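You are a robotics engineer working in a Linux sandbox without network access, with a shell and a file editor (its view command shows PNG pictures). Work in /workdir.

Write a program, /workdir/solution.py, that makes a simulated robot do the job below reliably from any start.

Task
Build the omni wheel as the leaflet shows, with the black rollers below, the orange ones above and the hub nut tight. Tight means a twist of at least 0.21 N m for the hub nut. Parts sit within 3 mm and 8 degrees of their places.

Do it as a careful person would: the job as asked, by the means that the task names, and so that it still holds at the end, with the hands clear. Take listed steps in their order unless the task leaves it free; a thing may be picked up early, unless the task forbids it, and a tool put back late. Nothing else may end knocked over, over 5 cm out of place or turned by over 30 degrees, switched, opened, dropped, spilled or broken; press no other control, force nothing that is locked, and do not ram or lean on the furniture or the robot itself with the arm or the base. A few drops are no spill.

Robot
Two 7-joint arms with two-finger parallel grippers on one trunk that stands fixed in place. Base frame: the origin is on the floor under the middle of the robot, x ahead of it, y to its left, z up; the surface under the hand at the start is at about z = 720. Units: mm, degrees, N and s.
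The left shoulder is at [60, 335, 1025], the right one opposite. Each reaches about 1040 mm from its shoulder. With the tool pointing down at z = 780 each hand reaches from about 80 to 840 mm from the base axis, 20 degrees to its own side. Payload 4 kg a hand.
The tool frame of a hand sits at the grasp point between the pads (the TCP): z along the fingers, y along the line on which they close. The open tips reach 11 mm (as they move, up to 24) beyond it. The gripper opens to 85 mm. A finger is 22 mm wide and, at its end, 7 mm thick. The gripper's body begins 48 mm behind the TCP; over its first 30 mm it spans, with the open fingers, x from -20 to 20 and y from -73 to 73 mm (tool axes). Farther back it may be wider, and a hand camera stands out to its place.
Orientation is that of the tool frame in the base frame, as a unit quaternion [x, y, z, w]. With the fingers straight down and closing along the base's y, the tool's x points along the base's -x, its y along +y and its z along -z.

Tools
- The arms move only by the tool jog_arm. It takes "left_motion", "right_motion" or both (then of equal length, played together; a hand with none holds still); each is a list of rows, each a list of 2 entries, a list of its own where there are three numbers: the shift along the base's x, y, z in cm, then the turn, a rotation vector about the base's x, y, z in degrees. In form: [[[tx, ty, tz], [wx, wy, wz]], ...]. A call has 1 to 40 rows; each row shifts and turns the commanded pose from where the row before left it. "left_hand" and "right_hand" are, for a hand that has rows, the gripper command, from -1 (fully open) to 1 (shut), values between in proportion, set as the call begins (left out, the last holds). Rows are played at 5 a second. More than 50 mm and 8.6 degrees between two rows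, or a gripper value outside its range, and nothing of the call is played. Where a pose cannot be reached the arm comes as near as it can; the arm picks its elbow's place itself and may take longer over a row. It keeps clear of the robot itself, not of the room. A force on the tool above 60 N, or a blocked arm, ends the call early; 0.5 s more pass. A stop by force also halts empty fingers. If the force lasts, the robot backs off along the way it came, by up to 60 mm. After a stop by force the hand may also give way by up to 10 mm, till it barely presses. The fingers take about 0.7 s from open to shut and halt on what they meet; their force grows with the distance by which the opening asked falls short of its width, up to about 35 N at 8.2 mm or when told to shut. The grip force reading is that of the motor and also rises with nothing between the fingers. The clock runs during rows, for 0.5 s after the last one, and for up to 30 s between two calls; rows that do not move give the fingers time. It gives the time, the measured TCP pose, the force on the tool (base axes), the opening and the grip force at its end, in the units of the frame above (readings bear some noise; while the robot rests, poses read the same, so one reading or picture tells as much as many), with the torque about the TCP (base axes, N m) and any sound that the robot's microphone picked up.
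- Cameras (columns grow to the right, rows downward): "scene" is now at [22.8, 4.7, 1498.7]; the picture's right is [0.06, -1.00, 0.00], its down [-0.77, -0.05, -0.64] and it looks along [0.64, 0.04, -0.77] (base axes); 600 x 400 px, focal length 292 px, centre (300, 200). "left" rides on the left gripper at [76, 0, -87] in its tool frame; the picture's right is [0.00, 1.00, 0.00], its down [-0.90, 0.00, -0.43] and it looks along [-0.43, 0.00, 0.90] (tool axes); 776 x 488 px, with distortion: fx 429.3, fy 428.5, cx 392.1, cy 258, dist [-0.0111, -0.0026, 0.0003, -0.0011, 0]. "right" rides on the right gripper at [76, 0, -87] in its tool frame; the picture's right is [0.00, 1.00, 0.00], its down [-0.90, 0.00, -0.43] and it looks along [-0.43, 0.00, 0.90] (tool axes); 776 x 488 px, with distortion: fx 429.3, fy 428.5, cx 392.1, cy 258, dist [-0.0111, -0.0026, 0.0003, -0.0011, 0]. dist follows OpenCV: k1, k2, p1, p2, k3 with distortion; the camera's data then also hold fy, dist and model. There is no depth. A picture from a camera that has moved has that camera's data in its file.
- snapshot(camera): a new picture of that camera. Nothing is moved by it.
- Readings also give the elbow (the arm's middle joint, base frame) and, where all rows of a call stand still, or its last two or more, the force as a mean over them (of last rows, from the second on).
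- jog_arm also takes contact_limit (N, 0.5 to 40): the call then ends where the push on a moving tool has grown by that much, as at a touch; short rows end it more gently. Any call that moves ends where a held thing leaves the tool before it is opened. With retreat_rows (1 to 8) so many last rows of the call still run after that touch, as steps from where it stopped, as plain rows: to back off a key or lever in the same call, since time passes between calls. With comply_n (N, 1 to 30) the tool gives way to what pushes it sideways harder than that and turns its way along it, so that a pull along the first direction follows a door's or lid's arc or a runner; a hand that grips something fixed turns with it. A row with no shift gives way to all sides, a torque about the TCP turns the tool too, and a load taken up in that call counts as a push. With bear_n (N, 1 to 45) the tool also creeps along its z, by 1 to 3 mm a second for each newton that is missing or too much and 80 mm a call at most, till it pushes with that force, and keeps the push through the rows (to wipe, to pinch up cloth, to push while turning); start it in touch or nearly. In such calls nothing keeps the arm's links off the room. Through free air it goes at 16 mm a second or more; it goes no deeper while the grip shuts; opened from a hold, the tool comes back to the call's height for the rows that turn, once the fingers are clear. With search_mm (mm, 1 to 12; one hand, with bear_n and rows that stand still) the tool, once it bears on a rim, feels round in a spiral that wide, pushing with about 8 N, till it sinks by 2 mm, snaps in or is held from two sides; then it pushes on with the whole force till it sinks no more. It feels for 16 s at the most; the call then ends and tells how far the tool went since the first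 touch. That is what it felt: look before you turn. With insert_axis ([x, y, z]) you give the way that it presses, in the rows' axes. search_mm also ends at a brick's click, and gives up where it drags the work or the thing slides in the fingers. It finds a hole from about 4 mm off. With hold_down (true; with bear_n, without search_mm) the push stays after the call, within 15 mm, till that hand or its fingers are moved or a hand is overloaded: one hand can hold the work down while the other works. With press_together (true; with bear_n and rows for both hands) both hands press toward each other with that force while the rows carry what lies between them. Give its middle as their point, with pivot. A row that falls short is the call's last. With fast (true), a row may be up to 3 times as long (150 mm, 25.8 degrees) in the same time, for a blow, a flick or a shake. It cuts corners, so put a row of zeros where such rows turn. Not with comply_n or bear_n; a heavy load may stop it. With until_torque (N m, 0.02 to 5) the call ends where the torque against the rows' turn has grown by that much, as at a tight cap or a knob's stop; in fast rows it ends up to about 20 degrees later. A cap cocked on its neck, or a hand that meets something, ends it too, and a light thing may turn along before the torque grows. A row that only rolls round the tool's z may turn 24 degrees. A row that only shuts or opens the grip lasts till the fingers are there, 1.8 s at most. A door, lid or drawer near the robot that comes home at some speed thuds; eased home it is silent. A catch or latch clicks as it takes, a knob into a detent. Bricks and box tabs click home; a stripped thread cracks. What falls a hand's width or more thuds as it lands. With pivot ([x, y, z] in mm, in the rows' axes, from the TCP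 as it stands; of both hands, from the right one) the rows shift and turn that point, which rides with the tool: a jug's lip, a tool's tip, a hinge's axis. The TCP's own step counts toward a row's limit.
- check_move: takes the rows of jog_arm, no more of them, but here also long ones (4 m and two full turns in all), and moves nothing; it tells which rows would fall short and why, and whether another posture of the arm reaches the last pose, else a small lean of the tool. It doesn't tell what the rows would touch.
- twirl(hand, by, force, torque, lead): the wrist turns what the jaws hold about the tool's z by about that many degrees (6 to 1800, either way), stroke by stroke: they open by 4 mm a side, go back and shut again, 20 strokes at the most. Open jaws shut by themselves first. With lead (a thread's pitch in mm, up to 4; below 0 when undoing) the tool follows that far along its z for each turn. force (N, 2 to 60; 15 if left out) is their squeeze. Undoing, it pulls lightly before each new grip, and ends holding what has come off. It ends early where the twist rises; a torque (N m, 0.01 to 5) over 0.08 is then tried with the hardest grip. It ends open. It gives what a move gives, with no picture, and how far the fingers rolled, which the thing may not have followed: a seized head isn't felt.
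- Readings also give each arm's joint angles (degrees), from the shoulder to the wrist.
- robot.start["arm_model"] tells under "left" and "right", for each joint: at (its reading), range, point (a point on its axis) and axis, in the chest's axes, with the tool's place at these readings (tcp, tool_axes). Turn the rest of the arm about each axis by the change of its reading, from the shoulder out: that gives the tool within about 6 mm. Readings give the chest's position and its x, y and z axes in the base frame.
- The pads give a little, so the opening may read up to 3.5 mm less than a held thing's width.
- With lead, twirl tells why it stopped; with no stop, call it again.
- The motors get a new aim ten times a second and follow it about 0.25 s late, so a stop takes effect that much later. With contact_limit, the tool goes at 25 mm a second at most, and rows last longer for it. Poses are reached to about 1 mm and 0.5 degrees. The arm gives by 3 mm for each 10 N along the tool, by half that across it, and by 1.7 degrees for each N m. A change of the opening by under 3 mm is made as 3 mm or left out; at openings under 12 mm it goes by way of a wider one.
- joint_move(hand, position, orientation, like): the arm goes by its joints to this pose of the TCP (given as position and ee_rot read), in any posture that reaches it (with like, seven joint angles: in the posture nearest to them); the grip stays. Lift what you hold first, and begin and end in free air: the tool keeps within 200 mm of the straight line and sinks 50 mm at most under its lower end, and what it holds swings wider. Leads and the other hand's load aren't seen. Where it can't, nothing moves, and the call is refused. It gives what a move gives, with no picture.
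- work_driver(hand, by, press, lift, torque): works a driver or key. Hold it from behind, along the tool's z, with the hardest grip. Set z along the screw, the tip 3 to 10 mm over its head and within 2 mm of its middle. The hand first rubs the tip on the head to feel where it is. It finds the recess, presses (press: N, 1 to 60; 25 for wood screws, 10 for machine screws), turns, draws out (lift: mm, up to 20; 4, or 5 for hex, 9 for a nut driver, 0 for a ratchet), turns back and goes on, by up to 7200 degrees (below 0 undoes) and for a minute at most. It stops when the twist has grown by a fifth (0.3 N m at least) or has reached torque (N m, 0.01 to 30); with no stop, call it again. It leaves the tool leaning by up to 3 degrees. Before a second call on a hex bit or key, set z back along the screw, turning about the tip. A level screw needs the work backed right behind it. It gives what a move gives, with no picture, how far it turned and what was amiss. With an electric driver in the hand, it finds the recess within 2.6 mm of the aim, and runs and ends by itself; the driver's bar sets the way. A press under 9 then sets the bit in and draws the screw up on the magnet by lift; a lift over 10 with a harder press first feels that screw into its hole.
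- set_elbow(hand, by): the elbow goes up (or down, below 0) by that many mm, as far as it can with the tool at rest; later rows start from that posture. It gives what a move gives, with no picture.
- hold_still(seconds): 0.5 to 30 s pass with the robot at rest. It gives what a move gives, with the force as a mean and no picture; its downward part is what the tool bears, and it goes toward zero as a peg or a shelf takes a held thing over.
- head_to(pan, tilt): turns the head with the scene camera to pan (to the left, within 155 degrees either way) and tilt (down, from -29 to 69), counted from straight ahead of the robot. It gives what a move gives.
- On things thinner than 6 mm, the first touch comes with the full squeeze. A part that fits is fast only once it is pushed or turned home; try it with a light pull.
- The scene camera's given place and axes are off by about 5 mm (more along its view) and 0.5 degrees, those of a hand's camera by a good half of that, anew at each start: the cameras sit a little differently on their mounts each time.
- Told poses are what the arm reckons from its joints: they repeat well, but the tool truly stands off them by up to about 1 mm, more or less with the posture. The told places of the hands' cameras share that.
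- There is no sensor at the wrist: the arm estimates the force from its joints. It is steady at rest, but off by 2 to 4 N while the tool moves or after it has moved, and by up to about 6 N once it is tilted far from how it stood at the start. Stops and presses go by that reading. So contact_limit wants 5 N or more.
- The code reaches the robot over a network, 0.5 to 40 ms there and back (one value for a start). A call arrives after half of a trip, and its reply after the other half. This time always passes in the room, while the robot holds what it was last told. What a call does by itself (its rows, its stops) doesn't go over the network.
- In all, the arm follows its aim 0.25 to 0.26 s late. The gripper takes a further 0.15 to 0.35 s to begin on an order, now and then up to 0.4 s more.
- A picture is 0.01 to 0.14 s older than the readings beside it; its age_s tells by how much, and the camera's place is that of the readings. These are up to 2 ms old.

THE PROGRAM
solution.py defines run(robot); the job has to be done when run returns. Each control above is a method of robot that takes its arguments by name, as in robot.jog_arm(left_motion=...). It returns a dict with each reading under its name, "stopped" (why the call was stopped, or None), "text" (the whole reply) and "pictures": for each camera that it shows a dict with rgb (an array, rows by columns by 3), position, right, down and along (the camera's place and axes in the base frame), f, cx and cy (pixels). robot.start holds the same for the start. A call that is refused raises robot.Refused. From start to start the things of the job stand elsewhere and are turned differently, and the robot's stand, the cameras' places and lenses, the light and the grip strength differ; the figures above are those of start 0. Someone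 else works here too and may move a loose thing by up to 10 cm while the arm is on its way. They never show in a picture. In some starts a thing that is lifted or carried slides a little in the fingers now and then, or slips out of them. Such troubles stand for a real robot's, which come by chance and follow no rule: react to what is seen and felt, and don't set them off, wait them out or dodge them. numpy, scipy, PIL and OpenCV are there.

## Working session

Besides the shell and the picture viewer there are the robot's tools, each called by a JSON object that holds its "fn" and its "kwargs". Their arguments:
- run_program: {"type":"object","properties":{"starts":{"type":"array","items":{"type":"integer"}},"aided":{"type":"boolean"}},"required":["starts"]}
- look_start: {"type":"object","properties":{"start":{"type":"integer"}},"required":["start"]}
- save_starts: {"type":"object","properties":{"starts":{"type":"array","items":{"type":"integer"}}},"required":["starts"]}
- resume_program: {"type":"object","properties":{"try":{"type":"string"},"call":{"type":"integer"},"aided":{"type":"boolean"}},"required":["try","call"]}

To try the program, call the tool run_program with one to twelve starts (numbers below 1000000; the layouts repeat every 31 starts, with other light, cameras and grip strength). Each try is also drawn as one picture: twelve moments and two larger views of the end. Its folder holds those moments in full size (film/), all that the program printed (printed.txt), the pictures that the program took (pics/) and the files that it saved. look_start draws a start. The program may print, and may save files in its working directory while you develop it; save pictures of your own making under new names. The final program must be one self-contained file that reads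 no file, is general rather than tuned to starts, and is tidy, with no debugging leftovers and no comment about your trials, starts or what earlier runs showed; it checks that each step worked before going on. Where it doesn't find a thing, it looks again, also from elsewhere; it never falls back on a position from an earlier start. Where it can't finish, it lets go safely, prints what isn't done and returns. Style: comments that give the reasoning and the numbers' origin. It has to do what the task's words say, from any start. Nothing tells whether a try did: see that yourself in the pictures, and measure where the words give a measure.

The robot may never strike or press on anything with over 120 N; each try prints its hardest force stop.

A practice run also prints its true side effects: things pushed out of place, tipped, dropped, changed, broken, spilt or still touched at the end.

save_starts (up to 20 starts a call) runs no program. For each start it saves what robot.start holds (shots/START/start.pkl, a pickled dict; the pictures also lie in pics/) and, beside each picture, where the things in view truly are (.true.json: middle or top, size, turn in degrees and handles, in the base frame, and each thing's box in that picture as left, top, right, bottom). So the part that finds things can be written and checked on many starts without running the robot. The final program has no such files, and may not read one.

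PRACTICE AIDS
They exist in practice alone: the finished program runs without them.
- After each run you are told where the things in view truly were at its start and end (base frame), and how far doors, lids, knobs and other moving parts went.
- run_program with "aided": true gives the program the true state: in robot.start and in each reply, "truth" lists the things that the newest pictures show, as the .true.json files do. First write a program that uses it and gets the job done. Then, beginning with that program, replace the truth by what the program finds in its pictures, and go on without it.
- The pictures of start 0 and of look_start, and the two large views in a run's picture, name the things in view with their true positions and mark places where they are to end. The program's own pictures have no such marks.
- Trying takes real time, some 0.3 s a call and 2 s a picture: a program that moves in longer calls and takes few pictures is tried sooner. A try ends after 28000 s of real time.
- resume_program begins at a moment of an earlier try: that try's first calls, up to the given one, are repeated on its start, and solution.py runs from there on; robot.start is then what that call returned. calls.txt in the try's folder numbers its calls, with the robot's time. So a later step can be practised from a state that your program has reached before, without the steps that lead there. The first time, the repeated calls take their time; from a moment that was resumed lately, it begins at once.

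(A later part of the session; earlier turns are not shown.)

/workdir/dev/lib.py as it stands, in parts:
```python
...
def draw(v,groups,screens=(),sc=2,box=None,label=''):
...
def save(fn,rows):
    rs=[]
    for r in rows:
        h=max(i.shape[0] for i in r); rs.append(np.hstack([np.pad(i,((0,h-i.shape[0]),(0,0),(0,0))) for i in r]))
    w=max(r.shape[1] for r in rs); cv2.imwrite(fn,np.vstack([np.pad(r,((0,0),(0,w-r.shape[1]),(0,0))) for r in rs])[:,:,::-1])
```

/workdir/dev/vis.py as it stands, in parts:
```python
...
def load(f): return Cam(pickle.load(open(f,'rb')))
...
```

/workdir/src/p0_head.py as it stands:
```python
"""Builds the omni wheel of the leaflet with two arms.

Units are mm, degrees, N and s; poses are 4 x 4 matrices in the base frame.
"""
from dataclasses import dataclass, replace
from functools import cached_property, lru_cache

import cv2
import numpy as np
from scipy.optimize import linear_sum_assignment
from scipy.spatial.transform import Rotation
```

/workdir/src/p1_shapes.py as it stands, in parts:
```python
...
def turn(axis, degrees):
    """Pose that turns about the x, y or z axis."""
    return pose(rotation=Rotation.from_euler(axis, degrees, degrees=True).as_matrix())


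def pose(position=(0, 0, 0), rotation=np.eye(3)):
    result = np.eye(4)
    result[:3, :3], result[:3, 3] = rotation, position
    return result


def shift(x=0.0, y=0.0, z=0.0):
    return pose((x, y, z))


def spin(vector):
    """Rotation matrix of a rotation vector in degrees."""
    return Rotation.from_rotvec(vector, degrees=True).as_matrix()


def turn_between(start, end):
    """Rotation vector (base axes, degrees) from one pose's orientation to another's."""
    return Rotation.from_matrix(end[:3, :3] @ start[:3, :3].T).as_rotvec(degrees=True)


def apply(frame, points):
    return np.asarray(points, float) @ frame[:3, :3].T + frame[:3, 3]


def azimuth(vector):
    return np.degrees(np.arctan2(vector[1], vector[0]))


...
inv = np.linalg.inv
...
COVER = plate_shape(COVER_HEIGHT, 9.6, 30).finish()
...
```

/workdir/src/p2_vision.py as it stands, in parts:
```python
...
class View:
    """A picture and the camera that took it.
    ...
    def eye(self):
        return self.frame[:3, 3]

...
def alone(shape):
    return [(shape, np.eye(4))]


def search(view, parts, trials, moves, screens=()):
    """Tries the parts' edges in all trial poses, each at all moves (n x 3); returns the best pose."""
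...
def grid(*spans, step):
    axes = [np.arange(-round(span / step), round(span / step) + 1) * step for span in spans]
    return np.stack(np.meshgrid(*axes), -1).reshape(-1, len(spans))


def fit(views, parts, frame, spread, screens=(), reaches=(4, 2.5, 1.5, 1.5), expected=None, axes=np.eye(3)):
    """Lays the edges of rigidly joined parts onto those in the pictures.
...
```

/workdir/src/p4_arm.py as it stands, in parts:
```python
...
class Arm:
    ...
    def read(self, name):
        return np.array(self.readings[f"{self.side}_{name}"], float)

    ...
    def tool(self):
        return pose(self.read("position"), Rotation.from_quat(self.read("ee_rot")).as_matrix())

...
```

```bash
cd /workdir && cat src/p5_job.py
```

```text
# ---------------------------------------------------------------- the job

TABLE = 720.0    # as the task gives it
BOARD = 20.0     # the board under the mat, as a first guess of the mat's height
SPARE = 9.0      # the fingers come down this much wider than a part
CLEAR = 88.0     # fingertips or a held part this far over the mat pass the stud
SEATED = 4.0     # a seated roller's axle lies this far below the posts' tops
ORDER = [BLACK_ROLLER] * 6 + [MIDDLE_PLATE] + [ORANGE_ROLLER] * 6 + [COVER_PLATE, THRUST_COLLAR]
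HEIGHTS = {MIDDLE_PLATE: MIDDLE_HEIGHT, COVER_PLATE: COVER_HEIGHT, THRUST_COLLAR: COLLAR_HEIGHT, HUB_NUT: NUT_HEIGHT}


def up(by, frame):
    return shift(z=by) @ frame


def upright(frame):
    return shift(*frame[:3, 3]) @ turn("z", azimuth(frame[:, 0]))


def overlap(one, other):
    return norm(one.place[:2] - other.place[:2]) < 0.8 * (one.kind.patch[1] + other.kind.patch[1])


def grasp(kind, pitch):
    """The tool's pose in a part's frame, closing along its y.

    A pitch above 0 leans the hand away from its camera. The lower round corner of the pads
    (radius 5.5) is put on the part's middle, so that they bear on as much of its height as can be.
    """
    side = -5.5 * np.clip(pitch / 15, -1, 1)
    height = kind.grip + 5.5 + (5.5 - abs(side)) * abs(np.sin(np.radians(pitch)))
    return shift(z=height) @ turn("y", pitch) @ DOWN @ shift(-side, 0, 5.5 - tip_reach(kind.width))


class Job:
    def __init__(self, robot):
        readings = dict(robot.start)
        self.robot = robot
        self.arms = [Arm(robot, readings, side) for side in ("left", "right")]
        self.level = TABLE + BOARD
        self.loose = []      # things seen lying about
        self.wheel = None    # the spindle plate's pose
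        self.stack = []      # plates on the shaft, with frames relative to the spindle plate
        self.seated = []     # rollers in their slots, likewise

    # ------------------------------------------------------------ looking

    def find_mat(self, picture):
        view = View(picture)
        green = (norm(view.colours[..., :2], axis=2) < 0.15).astype(np.uint8)
        outlines = cv2.findContours(cv2.morphologyEx(green, cv2.MORPH_OPEN, np.ones((3, 3))),
                                    cv2.RETR_EXTERNAL, cv2.CHAIN_APPROX_SIMPLE)[0]
        points = view.on_level(max(outlines, key=cv2.contourArea), self.level)[:, :2].astype(np.float32)
        self.mat = cv2.boxPoints(cv2.minAreaRect(points))

    def notice(self, view):
        """Adds the parts that a view shows to those known."""
        screens = self.wheel_bodies() if self.wheel is not None else []
        kinds = LOOSE_KINDS if screens else (*LOOSE_KINDS, BASE_PLATE)
        found = [recognise(view, kind, place, screens) for kind in kinds for place in patches(view, kind, self.level)
                 if cv2.pointPolygonTest(self.mat, tuple(place[:2]), True) > -10
                 and not (screens and norm(place[:2] - self.wheel[:2, 3]) < 60)]
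        kept = []
        for thing in sorted(found, key=lambda thing: -thing.share):
            if thing.share > 0.6 and not any(overlap(thing, other) for other in kept):
                kept.append(thing)
        self.loose = kept + [old for old in self.loose if not any(overlap(old, new) for new in kept)]
        show(view, [thing.bodies for thing in kept], "notice", full=True)  # DEBUG
        return kept

    def find(self, kind):
        """The known loose parts of a kind; looks for them if there is none."""
        middle = np.array([*self.mat.mean(0), self.level])
        for offset in (130, -130, None):
            things = [thing for thing in self.loose if thing.kind is kind]
            if things:
                return things
            if offset:
                self.notice(self.look_at(middle + [0, offset, 0], 360)[1])
        raise Trouble(f"no {kind.name} is to be seen")

    def wheel_parts(self):
        return alone(BASE) + [body for plate in self.stack for body in plate.bodies]

    def wheel_screens(self):
        return [(JIG, self.wheel)] + placed([body for roller in self.seated for body in roller.bodies], self.wheel)

    def wheel_bodies(self):
        return placed(self.wheel_parts(), self.wheel) + self.wheel_screens()

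    def measure_wheel(self, view, screens=(), spread=(3, 3, 1, 0.3, 0.3, 3)):
        screens = view.fingers + self.wheel_screens() + list(screens)
        frame = search(view, self.wheel_parts(), [self.wheel], grid(4, 4, 0, step=0.5), screens)
        frame, share = fit([view], self.wheel_parts(), frame, spread, screens)
        log("wheel", six(frame), share)  # DEBUG
        if share < 0.5:
            raise Trouble("the wheel is not where it was")
        self.wheel = upright(frame)
        return frame

    def measure_held(self, arm, view):
        """The held part's pose, which may have slid along the pads or swung between them."""
        kind, expected = arm.load.kind, view.tool @ arm.load.frame
        closing = view.tool[:3, 1]
        axes = Rotation.align_vectors([closing, [0, 0, 1]], np.eye(3)[1:], [np.inf, 1])[0].as_matrix()
        swung = [pose(expected[:3, 3], spin(angle * closing) @ expected[:3, :3]) for angle in (0, -6, 6)]
        frame = search(view, kind.parts, swung, grid(6, 0, 0, step=0.5) @ axes.T, view.fingers)
        spread = (4, 0.3, 1.0, 0.01, 2, 0.5) if kind.parts is LYING else (4, 0.3, 1.0, 0.5, 2, 3 if kind.period else 0.01)
        frame, share = fit([view], kind.parts, frame, spread, view.fingers, expected=expected, axes=axes)
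        log("held", six(inv(expected) @ frame), share)  # DEBUG
        return Thing(kind, frame, share)

    def viewpoint(self, target, distance, arms=None, slant=0):
        """The arm and tool pose that show a place at ease from that distance, above the fingers."""
        options = []
        for arm in arms or self.arms:
            for yaw in range(0, 360, 30):
                for pitch in (-15, -5, 10, 25):
                    tool = turn("z", yaw) @ turn("y", pitch) @ DOWN
                    camera = tool @ arm.mount
                    tool = shift(*(target - apply(camera, [0, -0.12 * distance, distance]))) @ tool
                    off = np.degrees(np.arccos(-camera[2, 2])) - slant
                    cost = (off / 20) ** 2 + 0.3 * arm.parked + norm(turn_between(arm.tool, tool)) / 300
                    options.append((arm.strain(tool) + cost, arm, tool))
        return min(options, key=lambda option: option[0])[1:]

    def look_at(self, target, distance, arms=None, slant=0):
        arm, tool = self.viewpoint(np.array(target, float), distance, arms, slant)
        self.travel(arm, tool, opening=85)
        return arm, arm.look()

    # ------------------------------------------------------------ moving

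    def park(self, arm):
        if not arm.parked:
            spot = shift(330, 500 * arm.outward, self.level + 200) @ turn("z", 90 * arm.outward) @ DOWN
            arm.move(*self.way_over(arm, spot))
            arm.parked = True

    def way_over(self, arm, target):
        """Up, across and down."""
        hang = max(28, inv(arm.load.frame)[2, 3] + arm.load.kind.rest if arm.load else 0)
        return [up(max(self.level + CLEAR + hang - frame[2, 3], 0), frame) for frame in (arm.aim, target)] + [target]

    def travel(self, arm, target, opening=None):
        for other in self.arms:
            if other is not arm:
                self.park(other)
        arm.move(*self.way_over(arm, target), opening=opening)

    def crowding(self, tool, opening, but):
        """0 where the hand has room at a grasp, 1 where it comes within 2 mm of something."""
        bodies = self.wheel_bodies() + [body for thing in self.loose if thing is not but for body in thing.bodies]
        points = apply(inv(tool), np.vstack([apply(frame, shape.points[::3]) for shape, frame in bodies]))
        points = points[norm(points, axis=1) < 170]
        if not len(points):
            return 0.0
        fingers, drawn = finger_shape(opening)
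        room = min(fingers.distance(apply(inv(drawn), points)).min(), PALM.distance(points).min() / 3)
        return max(2 - room / 2, 0) ** 2

    def pick_cost(self, arm, thing, grip):
        tool = thing.frame @ grip
        return arm.strain(up(60, tool)) + self.crowding(tool, thing.kind.width + SPARE, thing)

    def pick(self, arm, thing, grip):
        """Takes a thing; `grip` is the tool's pose in its frame."""
        kind = thing.kind
        self.travel(arm, up(30, thing.frame @ grip), opening=kind.width + SPARE)
        view = arm.look()
        seen = recognise(view, kind, thing.place, self.wheel_bodies())
        log("seen", kind.name, six(seen.frame), seen.share)  # DEBUG
        show(view, [seen.bodies], "pick")  # DEBUG
        self.loose = [other for other in self.loose if not overlap(other, thing)]
        if seen.share < 0.55:
            raise Trouble(f"the {kind.name} is no longer where it was")
        wanted = azimuth(thing.frame[:, 0])
        yaw = wanted + (wrap(azimuth(seen.frame[:, 0]) - wanted, kind.period) if kind.period else 0)
        frame = shift(*seen.place) @ turn("z", yaw)
        target = frame @ grip
        arm.move(up(20, target))
        short = arm.lower(target[2, 3], pace=2.5)
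        arm.jog([STILL], opening=0)
        log("gripped", short, arm.opening, six(inv(target) @ arm.tool))  # DEBUG
        if abs(arm.opening - kind.width) > 4:
            raise Trouble(f"the fingers missed the {kind.name}")
        held = inv(arm.tool) @ frame
        held[1, 3] = 0  # the pads centre it
        arm.load = Thing(kind, held)

    def aim_at(self, arm, goal, feature):
        """The tool pose that brings the held part to a pose on the wheel, from one picture of both.

        Errors of the camera's place then cancel. `feature` is the point of the wheel that counts.
        """
        view = arm.look()
        held = self.measure_held(arm, view)
        wheel = self.measure_wheel(view, held.bodies)
        show(view, [held.bodies, placed(self.wheel_parts(), wheel)], "hover", screens=held.bodies + self.wheel_screens())  # DEBUG
        return shift(*(apply(wheel, feature) - apply(self.wheel, feature))) @ self.wheel @ goal @ inv(held.frame) @ view.tool

    # ------------------------------------------------------------ steps

    def prepare(self):
        start = self.robot.start["pictures"]
        first_views = [arm.view(start[arm.side]) for arm in self.arms]
        self.find_mat(start["scene"])
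        middle = np.array([*self.mat.mean(0), self.level])
        for arm, first in zip(self.arms, first_views):
            picture = self.look_at(middle + [0, 130 * arm.outward, 0], 380, [arm])[1]
            arm.mount, share = find_mount([first, picture], arm.told_mount)
            log("mount", (arm.mount - arm.told_mount)[:3, 3], share)  # DEBUG
            picture.frame = picture.tool @ arm.mount
            self.notice(picture)
        self.wheel = max((thing for thing in self.loose if thing.kind is BASE_PLATE), key=lambda thing: thing.share).frame
        self.loose = [thing for thing in self.loose if thing.kind is not BASE_PLATE]
        view = self.look_at(self.wheel[:3, 3] + [0, 0, 10], 230)[1]
        self.measure_wheel(view, spread=(5, 5, 5, 0.3, 0.3, 5))
        self.level = self.wheel[2, 3]
        log("loose", [thing.kind.name[:3] for thing in self.loose])  # DEBUG

    def slot(self, angle):
        """A roller's pose with its axle level with the posts' tops, x along the rim, y inward."""
        plate, top = (self.stack[-1].frame, MIDDLE_HEIGHT) if self.stack else (np.eye(4), BASE_HEIGHT)
        return plate @ turn("z", angle) @ shift(SLOT_RADIUS, 0, top) @ turn("z", 90)

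    def blocked(self, angle):
        return not self.stack and angle % 180 == 90

    def plan_roller(self, kind, angles, grip):
        """Matches the rollers to the empty slots so that all can be reached; returns the next move."""
        rollers = self.find(kind)
        picks = {(arm, thing): min((self.pick_cost(arm, thing, turn("z", side) @ grip), side) for side in (0, 180))
                 for arm in self.arms for thing in rollers}
        moves = {}
        for angle in angles:
            outward = 4 if self.stack else 7 if self.blocked(angle) else 9
            for arm in self.arms:
                for way in (0, 180):
                    goal = self.slot(angle) @ turn("x", outward) @ turn("z", way)
                    cost = arm.strain(up(60, self.wheel @ goal @ grip)) + 0.2 * arm.parked
                    for thing in rollers:
                        total, side = cost + picks[arm, thing][0], picks[arm, thing][1]
                        if (angle, thing) not in moves or total < moves[angle, thing][0]:
                            moves[angle, thing] = total, arm, thing, side, angle, goal
        rows, columns = linear_sum_assignment([[moves[angle, thing][0] for thing in rollers] for angle in angles])
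        chosen = [moves[angles[i], rollers[j]] for i, j in zip(rows, columns)]
        return min(chosen, key=lambda move: (move[1].parked, move[0]))

    def fit_roller(self, kind):
        grip = grasp(kind, 33)
        angles = [angle for angle in range(0 if self.stack else 30, 360, 60)
                  if not any(norm(roller.place - self.slot(angle)[:3, 3]) < 10 for roller in self.seated)]
        cost, arm, thing, side, angle, goal = self.plan_roller(kind, angles, grip)
        log("plan", angle, arm.side, round(cost, 2), thing.place, side)  # DEBUG
        self.pick(arm, replace(thing, frame=thing.frame @ turn("z", side)), grip)
        depth = -0.3 if self.blocked(angle) else 1.0
        for attempt in range(5):
            self.travel(arm, up(16, self.wheel @ goal @ grip)) if not attempt else arm.move(up(16, target))
            target = self.aim_at(arm, goal, goal[:3, 3])
            arm.line_up(up(9.5, target), 0.3)
            lined = arm.tool[:3, 3] - target[:3, 3]  # DEBUG
            short = arm.lower(target[2, 3] - depth)
            log("lowered", short, lined, arm.tool[:3, 3] - target[:3, 3], arm.read("wrist_force"))  # DEBUG
            if short < 1.7:
                break
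        else:
            raise Trouble(f"the {kind.name} does not go into its slot")
        arm.release(4.5)
        arm.move(up(self.level + CLEAR + 24 - arm.aim[2, 3], arm.aim), pace=20)
        view = self.look_at(apply(self.wheel, goal[:3, 3] * [0.3, 0.3, 1]), 215, [arm], slant=33)[1]
        self.seated.append(Thing(kind, up(-SEATED, self.slot(angle))))
        wheel = self.measure_wheel(view)
        frames = []  # DEBUG
        for roller in self.seated:
            if roller.kind is kind:
                expected = wheel @ roller.frame
                screens = view.fingers + placed(self.wheel_parts(), wheel)
                frame, share = fit([view], kind.parts, expected, (2, 2, 0.3, 0.01, 2, 3), screens, axes=expected[:3, :3])
                log("   seated", six(inv(expected) @ frame), share)  # DEBUG
                frames.append(placed(kind.parts, frame))  # DEBUG
        show(view, frames, "seated", screens=screens)  # DEBUG

    def seat_height(self):
        return BASE_HEIGHT + sum(HEIGHTS[plate.kind] for plate in self.stack)

    def plan_plate(self, thing, pitches, sides):
        options = []
        for arm in self.arms:
            for pitch in pitches:
                for first in sides:
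                    grips = {side: turn("z", side) @ grasp(thing.kind, pitch) for side in range(first, 360, 60)}
                    pick, side = min((self.pick_cost(arm, thing, grips[side]), side) for side in grips)
                    place, yaw = min((arm.strain(up(80, self.wheel @ grips[yaw])), yaw) for yaw in grips)
                    options.append((pick + place + 0.1 * pitches.index(pitch), arm, grips[side], yaw - side, side, pitch))
        return min(options, key=lambda option: option[0])

    def fit_plate(self, kind):
        thing = self.find(kind)[0]
        pitches = (25, 33, 15) if kind is THRUST_COLLAR else (-8, -14, -20, 0)
        cost, arm, grip, yaw, side, pitch = self.plan_plate(thing, pitches, (30,) if kind is MIDDLE_PLATE else (0, 20, 40))
        log("plan", kind.name, arm.side, round(cost, 2), thing.place, side, yaw, pitch)  # DEBUG
        self.pick(arm, thing, grip)
        goal, top = shift(z=SHAFT_TOP) @ turn("z", yaw), [0, 0, SHAFT_TOP]
        self.travel(arm, up(STUD_TOP - SHAFT_TOP + 8, self.wheel @ goal @ grip))
        target = self.aim_at(arm, goal, top)
        arm.move(up(STUD_TOP - SHAFT_TOP + 4, target))
        for attempt in range(10):
            arm.move(up(2, target), pace=5)
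            target = self.aim_at(arm, goal, top)
            arm.line_up(up(1.5, target), 0.15)
            lined = arm.tool[:3, 3] - target[:3, 3]  # DEBUG
            short = arm.lower(target[2, 3] - 5, pace=0.7)
            log("entered", short, lined, arm.tool[:3, 3] - target[:3, 3], arm.read("wrist_force"))  # DEBUG
            if short < 2:
                break
        else:
            raise Trouble("not entered")
        seat = self.seat_height()
        short = arm.lower(target[2, 3] - SHAFT_TOP + seat, pace=2)
        log("lowered", short, arm.tool[:3, 3] - target[:3, 3], arm.read("wrist_force"))  # DEBUG
        if short > 2:
            raise Trouble("not down")
        arm.release(6)
        arm.move(up(self.level + CLEAR + 24 - arm.aim[2, 3], arm.aim), pace=20)
        view = self.look_at(apply(self.wheel, [0, 0, seat]), 215, [arm], slant=40)[1]
        self.measure_wheel(view, placed(kind.parts, self.wheel @ shift(z=seat)))
        expected = self.wheel @ shift(z=seat)
        frame, share = fit([view], kind.parts, expected, (0.3, 0.3, 2, 1, 1, 3), view.fingers + self.wheel_bodies())
        log("seated", six(inv(expected) @ frame), share)  # DEBUG
        show(view, [placed(kind.parts, frame)], "seated")  # DEBUG
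        self.stack.append(Thing(kind, shift(z=seat) @ turn("z", azimuth((inv(self.wheel) @ frame)[:, 0]))))

    def work(self):
        failures = 0
        while (done := len(self.seated) + len(self.stack)) < len(ORDER):
            checkpoint(self)  # DEBUG
            kind = ORDER[done]
            try:
                (self.fit_roller if kind.parts is LYING else self.fit_plate)(kind)
            except Trouble as trouble:
                print(f"Trying again: {trouble}.")
                failures += 1
                for arm in self.arms:
                    if arm.load and arm.opening > 10 or failures > 5:
                        raise
                    arm.load = None
                    if not arm.parked:
                        arm.move(up(max(self.level + CLEAR + 24 - arm.aim[2, 3], 0), arm.aim))
                        self.notice(self.look_at([*arm.tool[:2, 3], self.level], 330, [arm])[1])


def run(robot):
    job = Job(robot)
    job.prepare()
    job.work()
```

```bash
cd /workdir && ls runs && ls runs/012_start0 | head -100 && tail -30 runs/012_start0/printed.txt && tail -22 runs/012_start0/trace.txt && cat dev/m.py dev/lib.py
```

```text
002_start1
004_start0
005_start1
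006_start5
007_start3
007_start8
008_start0
009_start0
010_start0
011_start0
012_start0
calls.txt
film
film.png
pics
printed.txt
solution.py
state125.pkl
state151.pkl
state168.pkl
state185.pkl
state198.pkl
state211.pkl
state230.pkl
state244.pkl
trace.txt
v001_pick.jpg
v001_pick.pkl
v002_hover.jpg
v002_hover.pkl
v003_hover.jpg
v003_hover.pkl
v004_seated.jpg
v004_seated.pkl
v005_pick.jpg
v005_pick.pkl
v006_hover.jpg
v006_hover.pkl
v007_seated.jpg
v007_seated.pkl
v008_pick.jpg
v008_pick.pkl
v009_hover.jpg
v009_hover.pkl
v010_seated.jpg
v010_seated.pkl
v011_pick.jpg
v011_pick.pkl
v012_hover.jpg
v012_hover.pkl
v013_seated.jpg
v013_seated.pkl
v014_pick.jpg
v014_pick.pkl
v015_hover.jpg
v015_hover.pkl
v016_seated.jpg
v016_seated.pkl
v017_pick.jpg
v017_pick.pkl
v018_hover.jpg
v018_hover.pkl
v019_seated.jpg
v019_seated.pkl
v020_pick.jpg
v020_pick.pkl
v021_hover.jpg
v021_hover.pkl
v022_seated.jpg
v022_seated.pkl
v023_pick.jpg
v023_pick.pkl
v024_hover.jpg
v024_hover.pkl
v025_hover.jpg
v025_hover.pkl
[244]    seated [ 0.54 -0.3   0.1   0.   -0.45  0.71] 0.69
[244]    seated [-0.14 -0.55  0.08  0.    0.44 -0.38] 0.8
[244]    seated [-0.44  0.09  0.04 -0.    0.01  0.18] 0.67
[244]    seated [ 0.22  0.16  0.08 -0.   -0.6  -0.14] 0.67
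[244]    seated [ 0.04 -0.24  0.05 -0.   -1.07  0.1 ] 0.82
[244]    seated [ 0.    0.05  0.03 -0.    1.   -0.35] 0.78
[244] plan cover plate right 0.1 [ 747. -190.  740.] 340 -240 -14
[246] seen cover plate [ 746.99 -189.69  740.06   -0.06   -0.09    0.12] 0.88
[249] gripped -0.74 27.6 [-0.17  0.77 -0.02 -0.07 -0.34 -0.02]
[252] held [ 0.85 -0.28 -0.19 -1.83 -5.89  0.22] 0.3
[252] wheel [641.5   -9.68 740.2   -0.23   0.15  -0.23] 0.73
[255] held [ 0.8  -0.29 -0.75 -1.43 -4.82 -0.01] 0.32
[255] wheel [641.54  -9.61 740.34  -0.07   0.2   -0.23] 0.74
[273] entered 0.49 [-0.48  0.21  1.19] [-0.48  0.61 -4.51] [-2.8  0.9  2.6]
[274] lowered 6.39 [ -0.08  -0.09 -16.21] [-0.6  0.2  1.2]
Trying again: not down.
Traceback (most recent call last):
  File "solution.py", line 1198, in run
    job.work()
    ~~~~~~~~^^
  File "solution.py", line 1122, in work
    (self.fit_roller if kind.parts is LYING else self.fit_plate)(kind)
    ~~~~~~~~~~~~~~~~~~~~~~~~~~~~~~~~~~~~~~~~~~~~~~~~~~~~~~~~~~~~^^^^^^
  File "solution.py", line 1105, in fit_plate
    raise Trouble("not down")
<run_path>.Trouble: not down
253 r jog_arm 4 {} t 500.5 [641.4  -5.5 853. ] F [-2.  -0.8  0.7] M [ 0.08 -0.2   0.  ] o 27.3 J [ 29  57  10  51 -17  71 -99] model [ 668   -7   70 -111] E [ 370 -163 1254] 
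254 r jog_arm 6 {} t 502.2 [641.5  -5.2 838.4] F [-0.9 -0.4  0.8] M [-0.05 -0.05  0.08] o 27.3 J [ 29  58  10  52 -18  69 -98] model [ 665   -7   69 -111] E [ 373 -161 1249] 
255 r snapshot  {'camera': 'right'} t None [641.5  -5.2 838.4] F [-0.9 -0.4  0.8] M [-0.05 -0.05  0.08] o 27.3 J [ 29  58  10  52 -18  69 -98] model [ 665   -7   69 -111] E [ 373 -161 1249] 
256 r jog_arm 4 {} t 504.1 [641.6  -6.3 839.2] F [-0.7 -0.2  0.1] M [-0.12 -0.15  0.1 ] o 27.3 J [ 29  57  10  53 -18  69 -97] model [ 663   -7   68 -110] E [ 374 -165 1251] 
257 r jog_arm 2 {} t 505.1 [641.6  -6.7 839.2] F [-1.2 -0.8  0.6] M [-0.05 -0.26  0.17] o 27.3 J [ 28  57   9  53 -18  68 -97] model [ 662   -6   68 -110] E [ 375 -167 1252] 
258 r jog_arm 2 {} t 506.0 [641.5  -6.3 839.2] F [-1.  -1.1  1.7] M [-0.03 -0.22  0.16] o 27.3 J [ 29  57  10  53 -18  69 -97] model [ 663   -7   68 -110] E [ 374 -165 1251] 
259 r jog_arm 2 {} t 506.9 [641.6  -6.1 840.2] F [-1.3 -0.8  1.9] M [-0.06 -0.09  0.04] o 27.3 J [ 29  57  10  54 -18  68 -97] model [ 661   -7   67 -111] E [ 372 -165 1254] 
260 r jog_arm 2 {} t 507.9 [640.9  -7.4 839.4] F [-2.  -1.3  0.2] M [ 0.01 -0.34 -0.08] o 27.3 J [ 28  57   9  53 -18  68 -97] model [ 661   -6   67 -110] E [ 374 -167 1253] 
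261 r jog_arm 2 {} t 508.8 [640.6  -6.3 838.8] F [-1.1 -1.1  1.2] M [ 0.06 -0.15 -0.08] o 27.3 J [ 29  57  10  53 -18  69 -97] model [ 662   -7   68 -110] E [ 374 -165 1251] 
262 r jog_arm 2 {} t 509.7 [641.7  -7.  839.7] F [-0.8 -1.5  1.3] M [ 0.18 -0.12  0.16] o 27.3 J [ 28  57   9  54 -18  68 -97] model [ 661   -6   67 -110] E [ 374 -167 1253] 
263 r jog_arm 2 {} t 510.9 [640.6  -7.1 839.6] F [-0.7 -1.8  1.5] M [ 0.01 -0.05  0.03] o 27.3 J [ 28  57   9  53 -18  69 -97] model [ 662   -6   68 -110] E [ 374 -167 1252] 
264 r jog_arm 2 {} t 511.8 [641.1  -7.  840. ] F [-0.4 -1.4  0.5] M [ 0.15 -0.05  0.04] o 27.3 J [ 28  57   9  54 -18  68 -97] model [ 660   -6   67 -110] E [ 373 -167 1254] 
265 r jog_arm 2 {} t 512.7 [640.9  -7.  839.6] F [-0.4 -1.3  0.4] M [ 0.14 -0.1   0.02] o 27.3 J [ 28  57   9  54 -18  68 -97] model [ 661   -6   67 -110] E [ 373 -166 1253] 
266 r jog_arm 2 {} t 513.7 [640.9  -7.  839.7] F [-0.3 -1.3  0.5] M [ 0.14 -0.09  0.02] o 27.3 J [ 28  57   9  54 -18  68 -97] model [ 661   -6   67 -110] E [ 373 -166 1254] 
267 r jog_arm 2 {} t 514.6 [640.9  -7.  839.7] F [-0.4 -1.3  0.5] M [ 0.12 -0.07  0.03] o 27.3 J [ 28  57   9  54 -18  68 -97] model [ 661   -6   67 -110] E [ 373 -166 1254] 
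268 r jog_arm 2 {} t 515.5 [640.6  -5.8 839.3] F [-0.1 -1.3  0.3] M [ 0.02 -0.07  0.07] o 27.3 J [ 29  57   9  54 -18  68 -97] model [ 661   -6   67 -110] E [ 373 -166 1253] 
269 r jog_arm 2 {} t 516.5 [640.7  -6.6 839. ] F [-0.3 -1.5  0.3] M [-0.05 -0.07  0.05] o 27.3 J [ 29  57  10  53 -18  68 -97] model [ 662   -7   68 -111] E [ 373 -164 1252] 
270 r jog_arm 2 {} t 517.4 [641.9  -6.3 839.4] F [-1.2 -2.   1.3] M [ 0.11 -0.17  0.03] o 27.3 J [ 28  57   9  53 -18  68 -97] model [ 662   -6   68 -110] E [ 374 -166 1252] 
271 r jog_arm 2 {} t 518.3 [640.9  -6.2 839.9] F [-1.5 -1.9  2. ] M [ 0.14 -0.14  0.04] o 27.3 J [ 28  57   9  53 -18  69 -97] model [ 663   -6   68 -110] E [ 374 -166 1252] 
272 r jog_arm 2 {} t 519.2 [640.6  -6.4 839.1] F [-1.4 -1.3  1.3] M [ 0.01 -0.12  0.01] o 27.3 J [ 28  57   9  54 -18  68 -97] model [ 661   -7   67 -110] E [ 373 -166 1253] 
273 r jog_arm 10 {'contact_limit': 7} t 521.8 [640.6  -6.  833.4] F [-2.8  0.9  2.6] M [ 0.11 -0.05  0.09] o 27.3 J [ 28  58   9  54 -18  68 -97] model [ 660   -6   66 -110] E [ 375 -166 1250] 
274 r jog_arm 9 {'contact_limit': 7} t 524.4 [641.   -6.7 821.7] F [-0.6  0.2  1.2] M [0.15 0.07 0.01] o 27.3 J [ 28  58   9  55 -18  66 -96] model [ 658   -6   65 -110] E [ 377 -165 1247] stopped in row 9 (right hand): the force on the tool changed by as much as was asked; the commanded pose now lies on the row's line, as far along as t
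import sys,cv2,numpy as np,glob
# usage: m.py out cols scale files...
out,cols,sc=sys.argv[1],int(sys.argv[2]),float(sys.argv[3]); fs=sys.argv[4:]; box=None
if fs[0].count(',')==3: box=[int(a) for a in fs.pop(0).split(',')]
ims=[]
for f in fs:
    im=cv2.imread(f)
    if box: im=im[box[1]:box[3],box[0]:box[2]]
    im=cv2.resize(im,None,fx=sc,fy=sc,interpolation=cv2.INTER_AREA); cv2.putText(im,f.split('/')[-1][:-4],(4,im.shape[0]-6),0,.5,(0,255,255),1); ims.append(im)
h,w=max(i.shape[0] for i in ims),max(i.shape[1] for i in ims)
ims=[np.pad(i,((0,h-i.shape[0]),(0,w-i.shape[1]),(0,0))) for i in ims]
while len(ims)%cols: ims.append(ims[0]*0)
cv2.imwrite(out,np.vstack([np.hstack(ims[i:i+cols]) for i in range(0,len(ims),cols)]))
import pickle,glob,sys,os
exec(open('/workdir/src/p0_head.py').read()+open('/workdir/src/p1_shapes.py').read()+open('/workdir/src/p2_vision.py').read()+open('/workdir/src/p3_things.py').read())
np.set_printoptions(suppress=True,linewidth=170,precision=2)
NOM=pose((76.3,0,-86.5),np.c_[[0,1,0],[-np.cos(np.radians(25.5)),0,-np.sin(np.radians(25.5))],[-np.sin(np.radians(25.5)),0,np.cos(np.radians(25.5))]])
def loadv(fn,mount=None):
    d=pickle.load(open(fn,'rb')); t=d['tool']
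    if t is not None and len(t)==2: t=pose(t[0],told_camera(d)[:3,:3]@NOM[:3,:3].T)
    if mount is None: mount=d.get('mount',NOM)
    return View(d,t,mount,d['opening'])
def six(T): return np.r_[T[:3,3],Rotation.from_matrix(T[:3,:3]).as_rotvec(degrees=True)]
def draw(v,groups,screens=(),sc=2,box=None,label=''):
    uvs=[v.project(v.visible_edges(g,list(screens))[0]) for g in groups]
    if box is None:
        a=np.vstack(uvs); box=np.r_[np.clip(a.min(0)-15,0,None),np.minimum(a.max(0)+15,[776,488])].astype(int)
    box=np.array(box); im=v.rgb[box[1]:box[3],box[0]:box[2]].astype(float); im=(255*np.clip(im/np.percentile(im,99.5),0,1)**.75).astype(np.uint8)
    im=cv2.resize(im,None,fx=sc,fy=sc,interpolation=cv2.INTER_CUBIC)
    for uv,col in zip(uvs,[(255,0,0),(255,255,0),(0,255,255),(255,0,255)]*3):
        for p in (uv-box[:2]+.5)*sc-.5:
            if sc>=2: cv2.circle(im,(int(round(p[0])),int(round(p[1]))),1,col,-1)
            elif 0<=p[0]<im.shape[1]-1 and 0<=p[1]<im.shape[0]-1: im[int(round(p[1])),int(round(p[0]))]=col
    cv2.putText(im,label,(4,14),0,0.5,(255,255,0),1)
    return im
def save(fn,rows):
    rs=[]
    for r in rows:
        h=max(i.shape[0] for i in r); rs.append(np.hstack([np.pad(i,((0,h-i.shape[0]),(0,0),(0,0))) for i in r]))
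    w=max(r.shape[1] for r in rs); cv2.imwrite(fn,np.vstack([np.pad(r,((0,0),(0,w-r.shape[1]),(0,0))) for r in rs])[:,:,::-1])
```

View /workdir/start0/pics/000_scene.png

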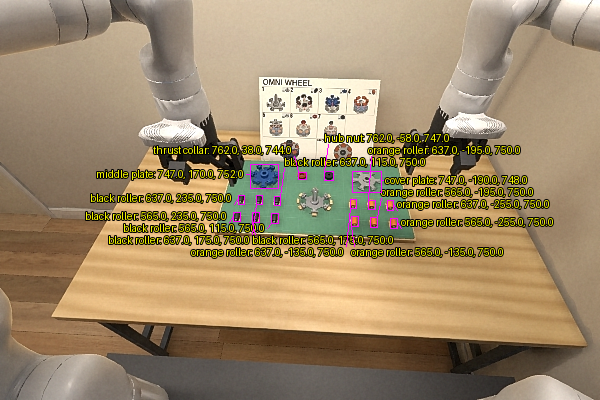

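```bash
cd /workdir && python3 dev/m.py pics/m.png 2 0.62 runs/012_start0/v023_pick.jpg runs/012_start0/v024_hover.jpg runs/012_start0/v025_hover.jpg runs/012_start0/v022_seated.jpg; sed -n '/^24[4-9]/p;/^25[0-2]/p' runs/012_start0/trace.txt; head -3 runs/012_start0/calls.txt; tail -3 runs/012_start0/calls.txt
```

```text
244 r snapshot  {'camera': 'right'} t None [635.9 -25.5 898.5] F [-0.7 -1.2  1.4] M [ 0.1  -0.23  0.04] o 84.8 J [  30   53   13   51  -15   75 -109] model [ 668  -10   75 -122] E [ 352 -165 1279] 
245 r jog_arm 40 {'right_hand': 0.12235294117647066} t 484.1 [ 747.4 -189.7  804.3] F [ 1.1 -1.8  1.9] M [0.46 0.22 0.16] o 37.7 J [  4  62 -29  58  40  58 124] model [643 -29  55 129] E [ 428 -313 1228] 
246 r snapshot  {'camera': 'right'} t None [ 747.4 -189.7  804.3] F [ 1.1 -1.8  1.9] M [0.46 0.22 0.16] o 37.7 J [  4  62 -29  58  40  58 124] model [643 -29  55 129] E [ 428 -313 1228] 
247 r jog_arm 4 {} t 486.0 [ 747.7 -189.5  793.9] F [-0.5 -1.8  2.3] M [0.37 0.04 0.17] o 37.7 J [  3  63 -30  58  42  57 123] model [642 -29  54 129] E [ 432 -316 1221] 
248 r jog_arm 8 {'contact_limit': 7} t 488.1 [ 747.8 -188.6  774.6] F [-0.3 -0.7  2.9] M [0.22 0.02 0.07] o 37.7 J [  3  64 -29  59  43  55 122] model [642 -30  52 128] E [ 437 -314 1211] 
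249 r jog_arm 1 {'right_hand': 0.9929411764705882} t 489.3 [ 747.9 -189.2  775.4] F [-0.1 -1.9  5.3] M [ 0.22 -0.02  0.26] o 27.6 J [  3  64 -29  59  43  55 122] model [641 -30  52 128] E [ 437 -314 1212] 
250 r jog_arm 40 {} t 497.8 [642.2  -8.7 855.6] F [-0.2 -1.4  1.1] M [0.12 0.05 0.19] o 27.3 J [ 25  56   7  54 -21  69 -94] model [ 658   -2   67 -106] E [ 377 -186 1262] 
251 r jog_arm 1 {} t 498.5 [642.2  -8.7 855.8] F [-0.2 -1.4  1.1] M [0.11 0.08 0.19] o 27.3 J [ 25  56   7  54 -21  69 -94] model [ 658   -2   67 -106] E [ 377 -186 1262] 
252 r snapshot  {'camera': 'right'} t None [642.2  -8.7 855.8] F [-0.2 -1.4  1.1] M [0.11 0.08 0.19] o 27.3 J [ 25  56   7  54 -21  69 -94] model [ 658   -2   67 -106] E [ 377 -186 1262] 
1 4.0 s jog_arm
2 8.5 s jog_arm
3 8.6 s snapshot
272 519.2 s jog_arm
273 521.8 s jog_arm
274 524.4 s jog_arm
```

View /workdir/pics/m.png

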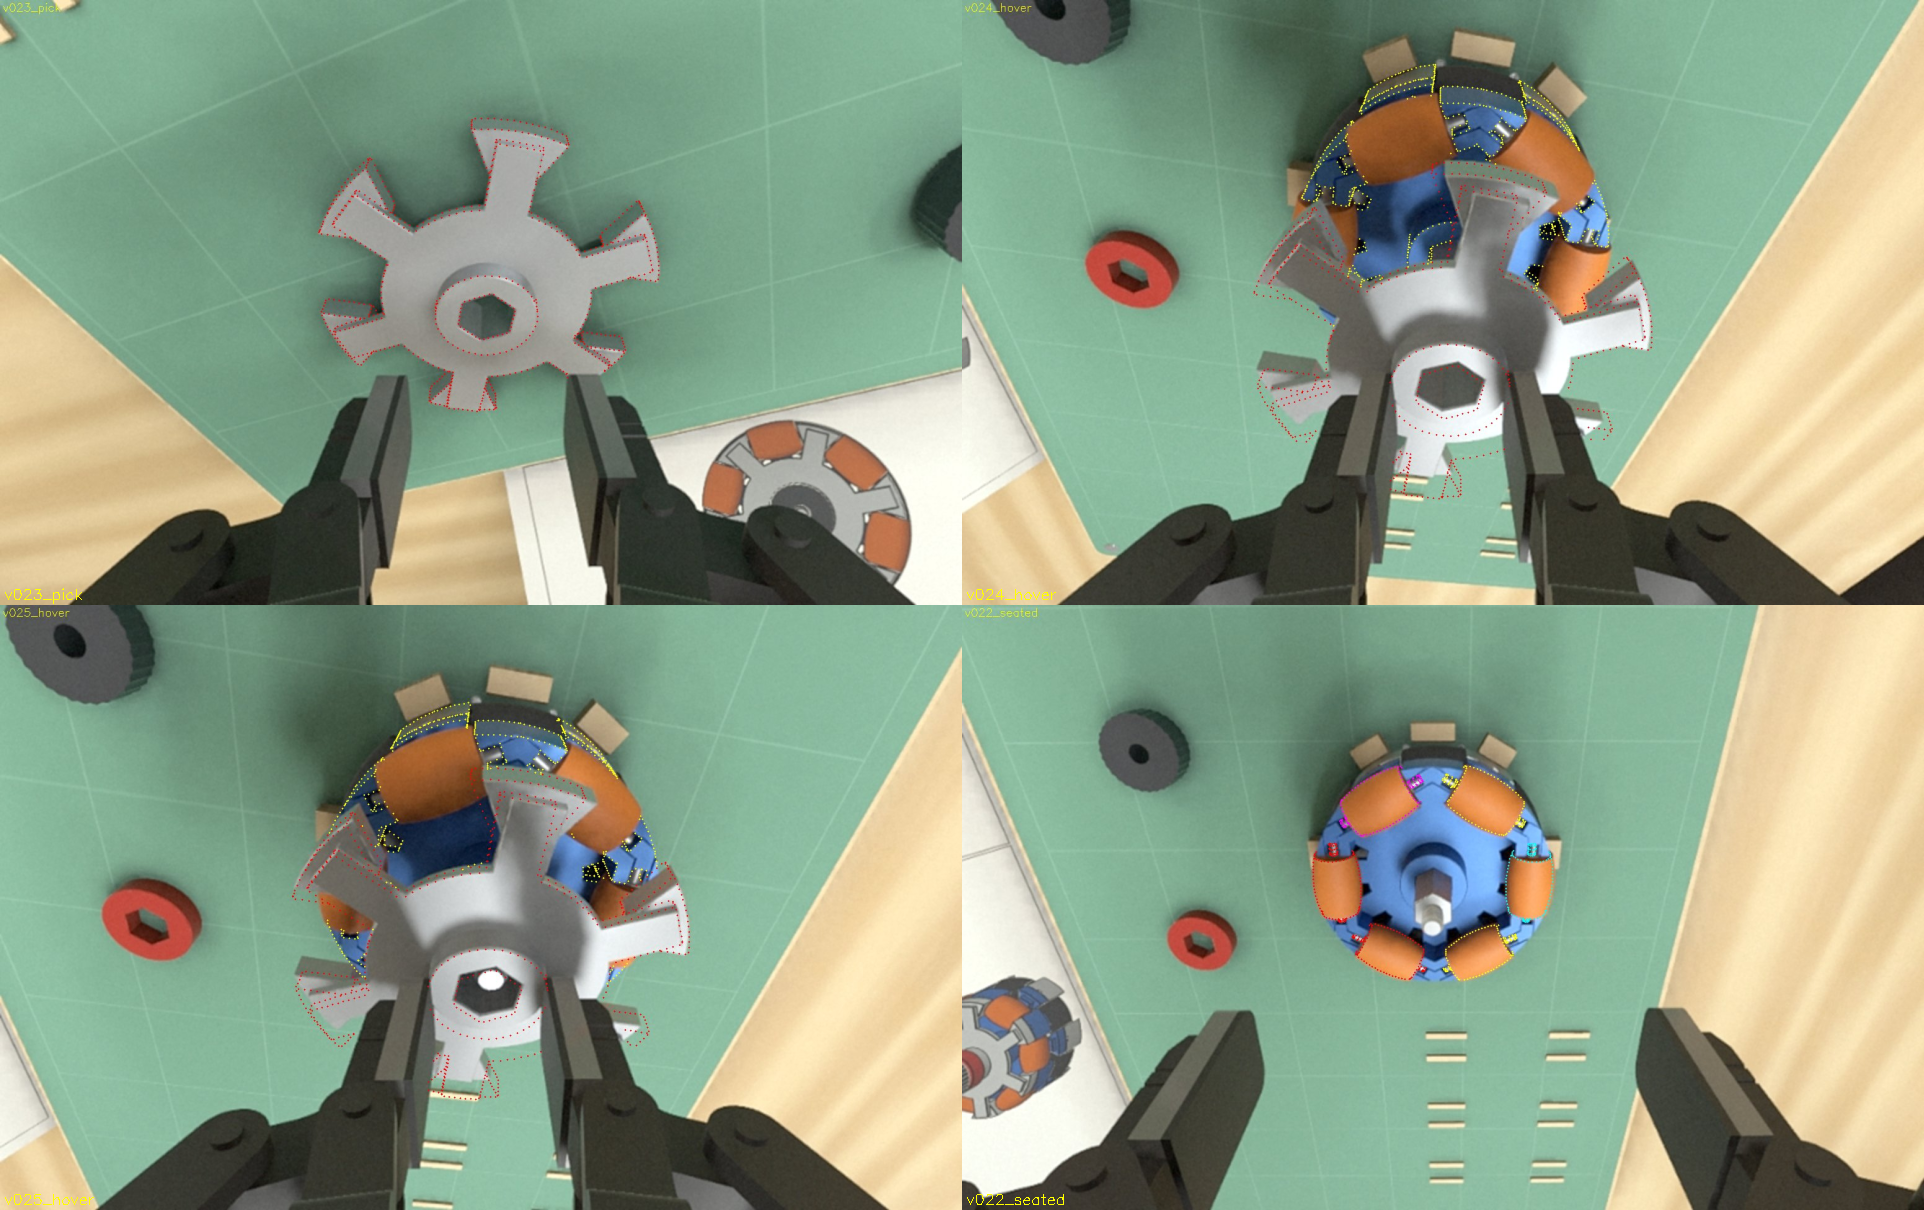

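```bash
cd /workdir && cat >> dev/lib.py <<'EOF'
def loadp(fn):
    d=pickle.load(open(fn,'rb')); rgb=cv2.imdecode(d['png'],1)
    pic=dict(rgb=rgb,f=d['focal'][0],fy=d['focal'][1],cx=d['centre'][0]+.5,cy=d['centre'][1]+.5,dist=d['dist'])
    v=View(pic,d['tool'],inv(d['tool'])@d['frame'],d['opening']); return v,d['groups']
EOF
cat > dev/t6.py <<'EOF'
exec(open('/workdir/dev/lib.py').read())
import time
ims=[]
for fn in ('v024_hover','v025_hover'):
    v,g=loadp(f'/workdir/runs/012_start0/{fn}.pkl'); F=upr=shift(*g[0][0][:3,3])@turn('z',azimuth(g[0][0][:,0]))
    closing=v.tool[:3,1]; axes=Rotation.align_vectors([closing,[0,0,1]],np.eye(3)[1:],[np.inf,1])[0].as_matrix()
    res=[]
    t=time.time()
    for sw in range(-21,22,3):
        for yaw in (-4,0,4):
            piv=apply(F,[0,0,13]); T=shift(*piv)@pose(rotation=spin(sw*closing)@spin([0,0,yaw]))@shift(*-piv)@F
            f=search(v,alone(COVER),[T],grid(5,0,3,step=.7)@axes.T,v.fingers)
            f,s=fit([v],alone(COVER),f,(4,1,3,3,5,5),v.fingers,axes=axes); res.append((s,sw,yaw,f))
    res.sort(key=lambda r:-r[0]); print(time.time()-t)
    for s,sw,yaw,f in res[:4]: print(round(s,2),sw,yaw,(f[:3,3]-F[:3,3])@axes,turn_between(F,f)@axes)
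    ims.append(draw(v,[[(COVER,res[0][3])]],v.fingers))
save('/workdir/pics/m.png',[ims])
EOF
python3 dev/t6.py
```

```text
1.464266300201416
0.8 -3 -4 [-1.19  0.01 -2.46] [-0.07  0.27 -3.08]
0.8 3 -4 [-1.2   0.   -2.45] [-0.06  0.28 -3.07]
0.79 0 -4 [-1.21  0.01 -2.45] [-0.05  0.27 -3.07]
0.78 -6 -4 [-1.17  0.03 -2.5 ] [-0.07  0.11 -3.08]
1.4005191326141357
0.81 6 -4 [-1.51 -0.01 -1.61] [-0.04  5.82 -2.76]
0.81 9 -4 [-1.51 -0.01 -1.6 ] [-0.05  5.82 -2.76]
0.8 3 -4 [-1.44  0.02 -1.69] [-0.1   5.8  -2.76]
0.74 3 0 [-1.2   0.11 -1.88] [-0.17  5.51 -2.62]
```

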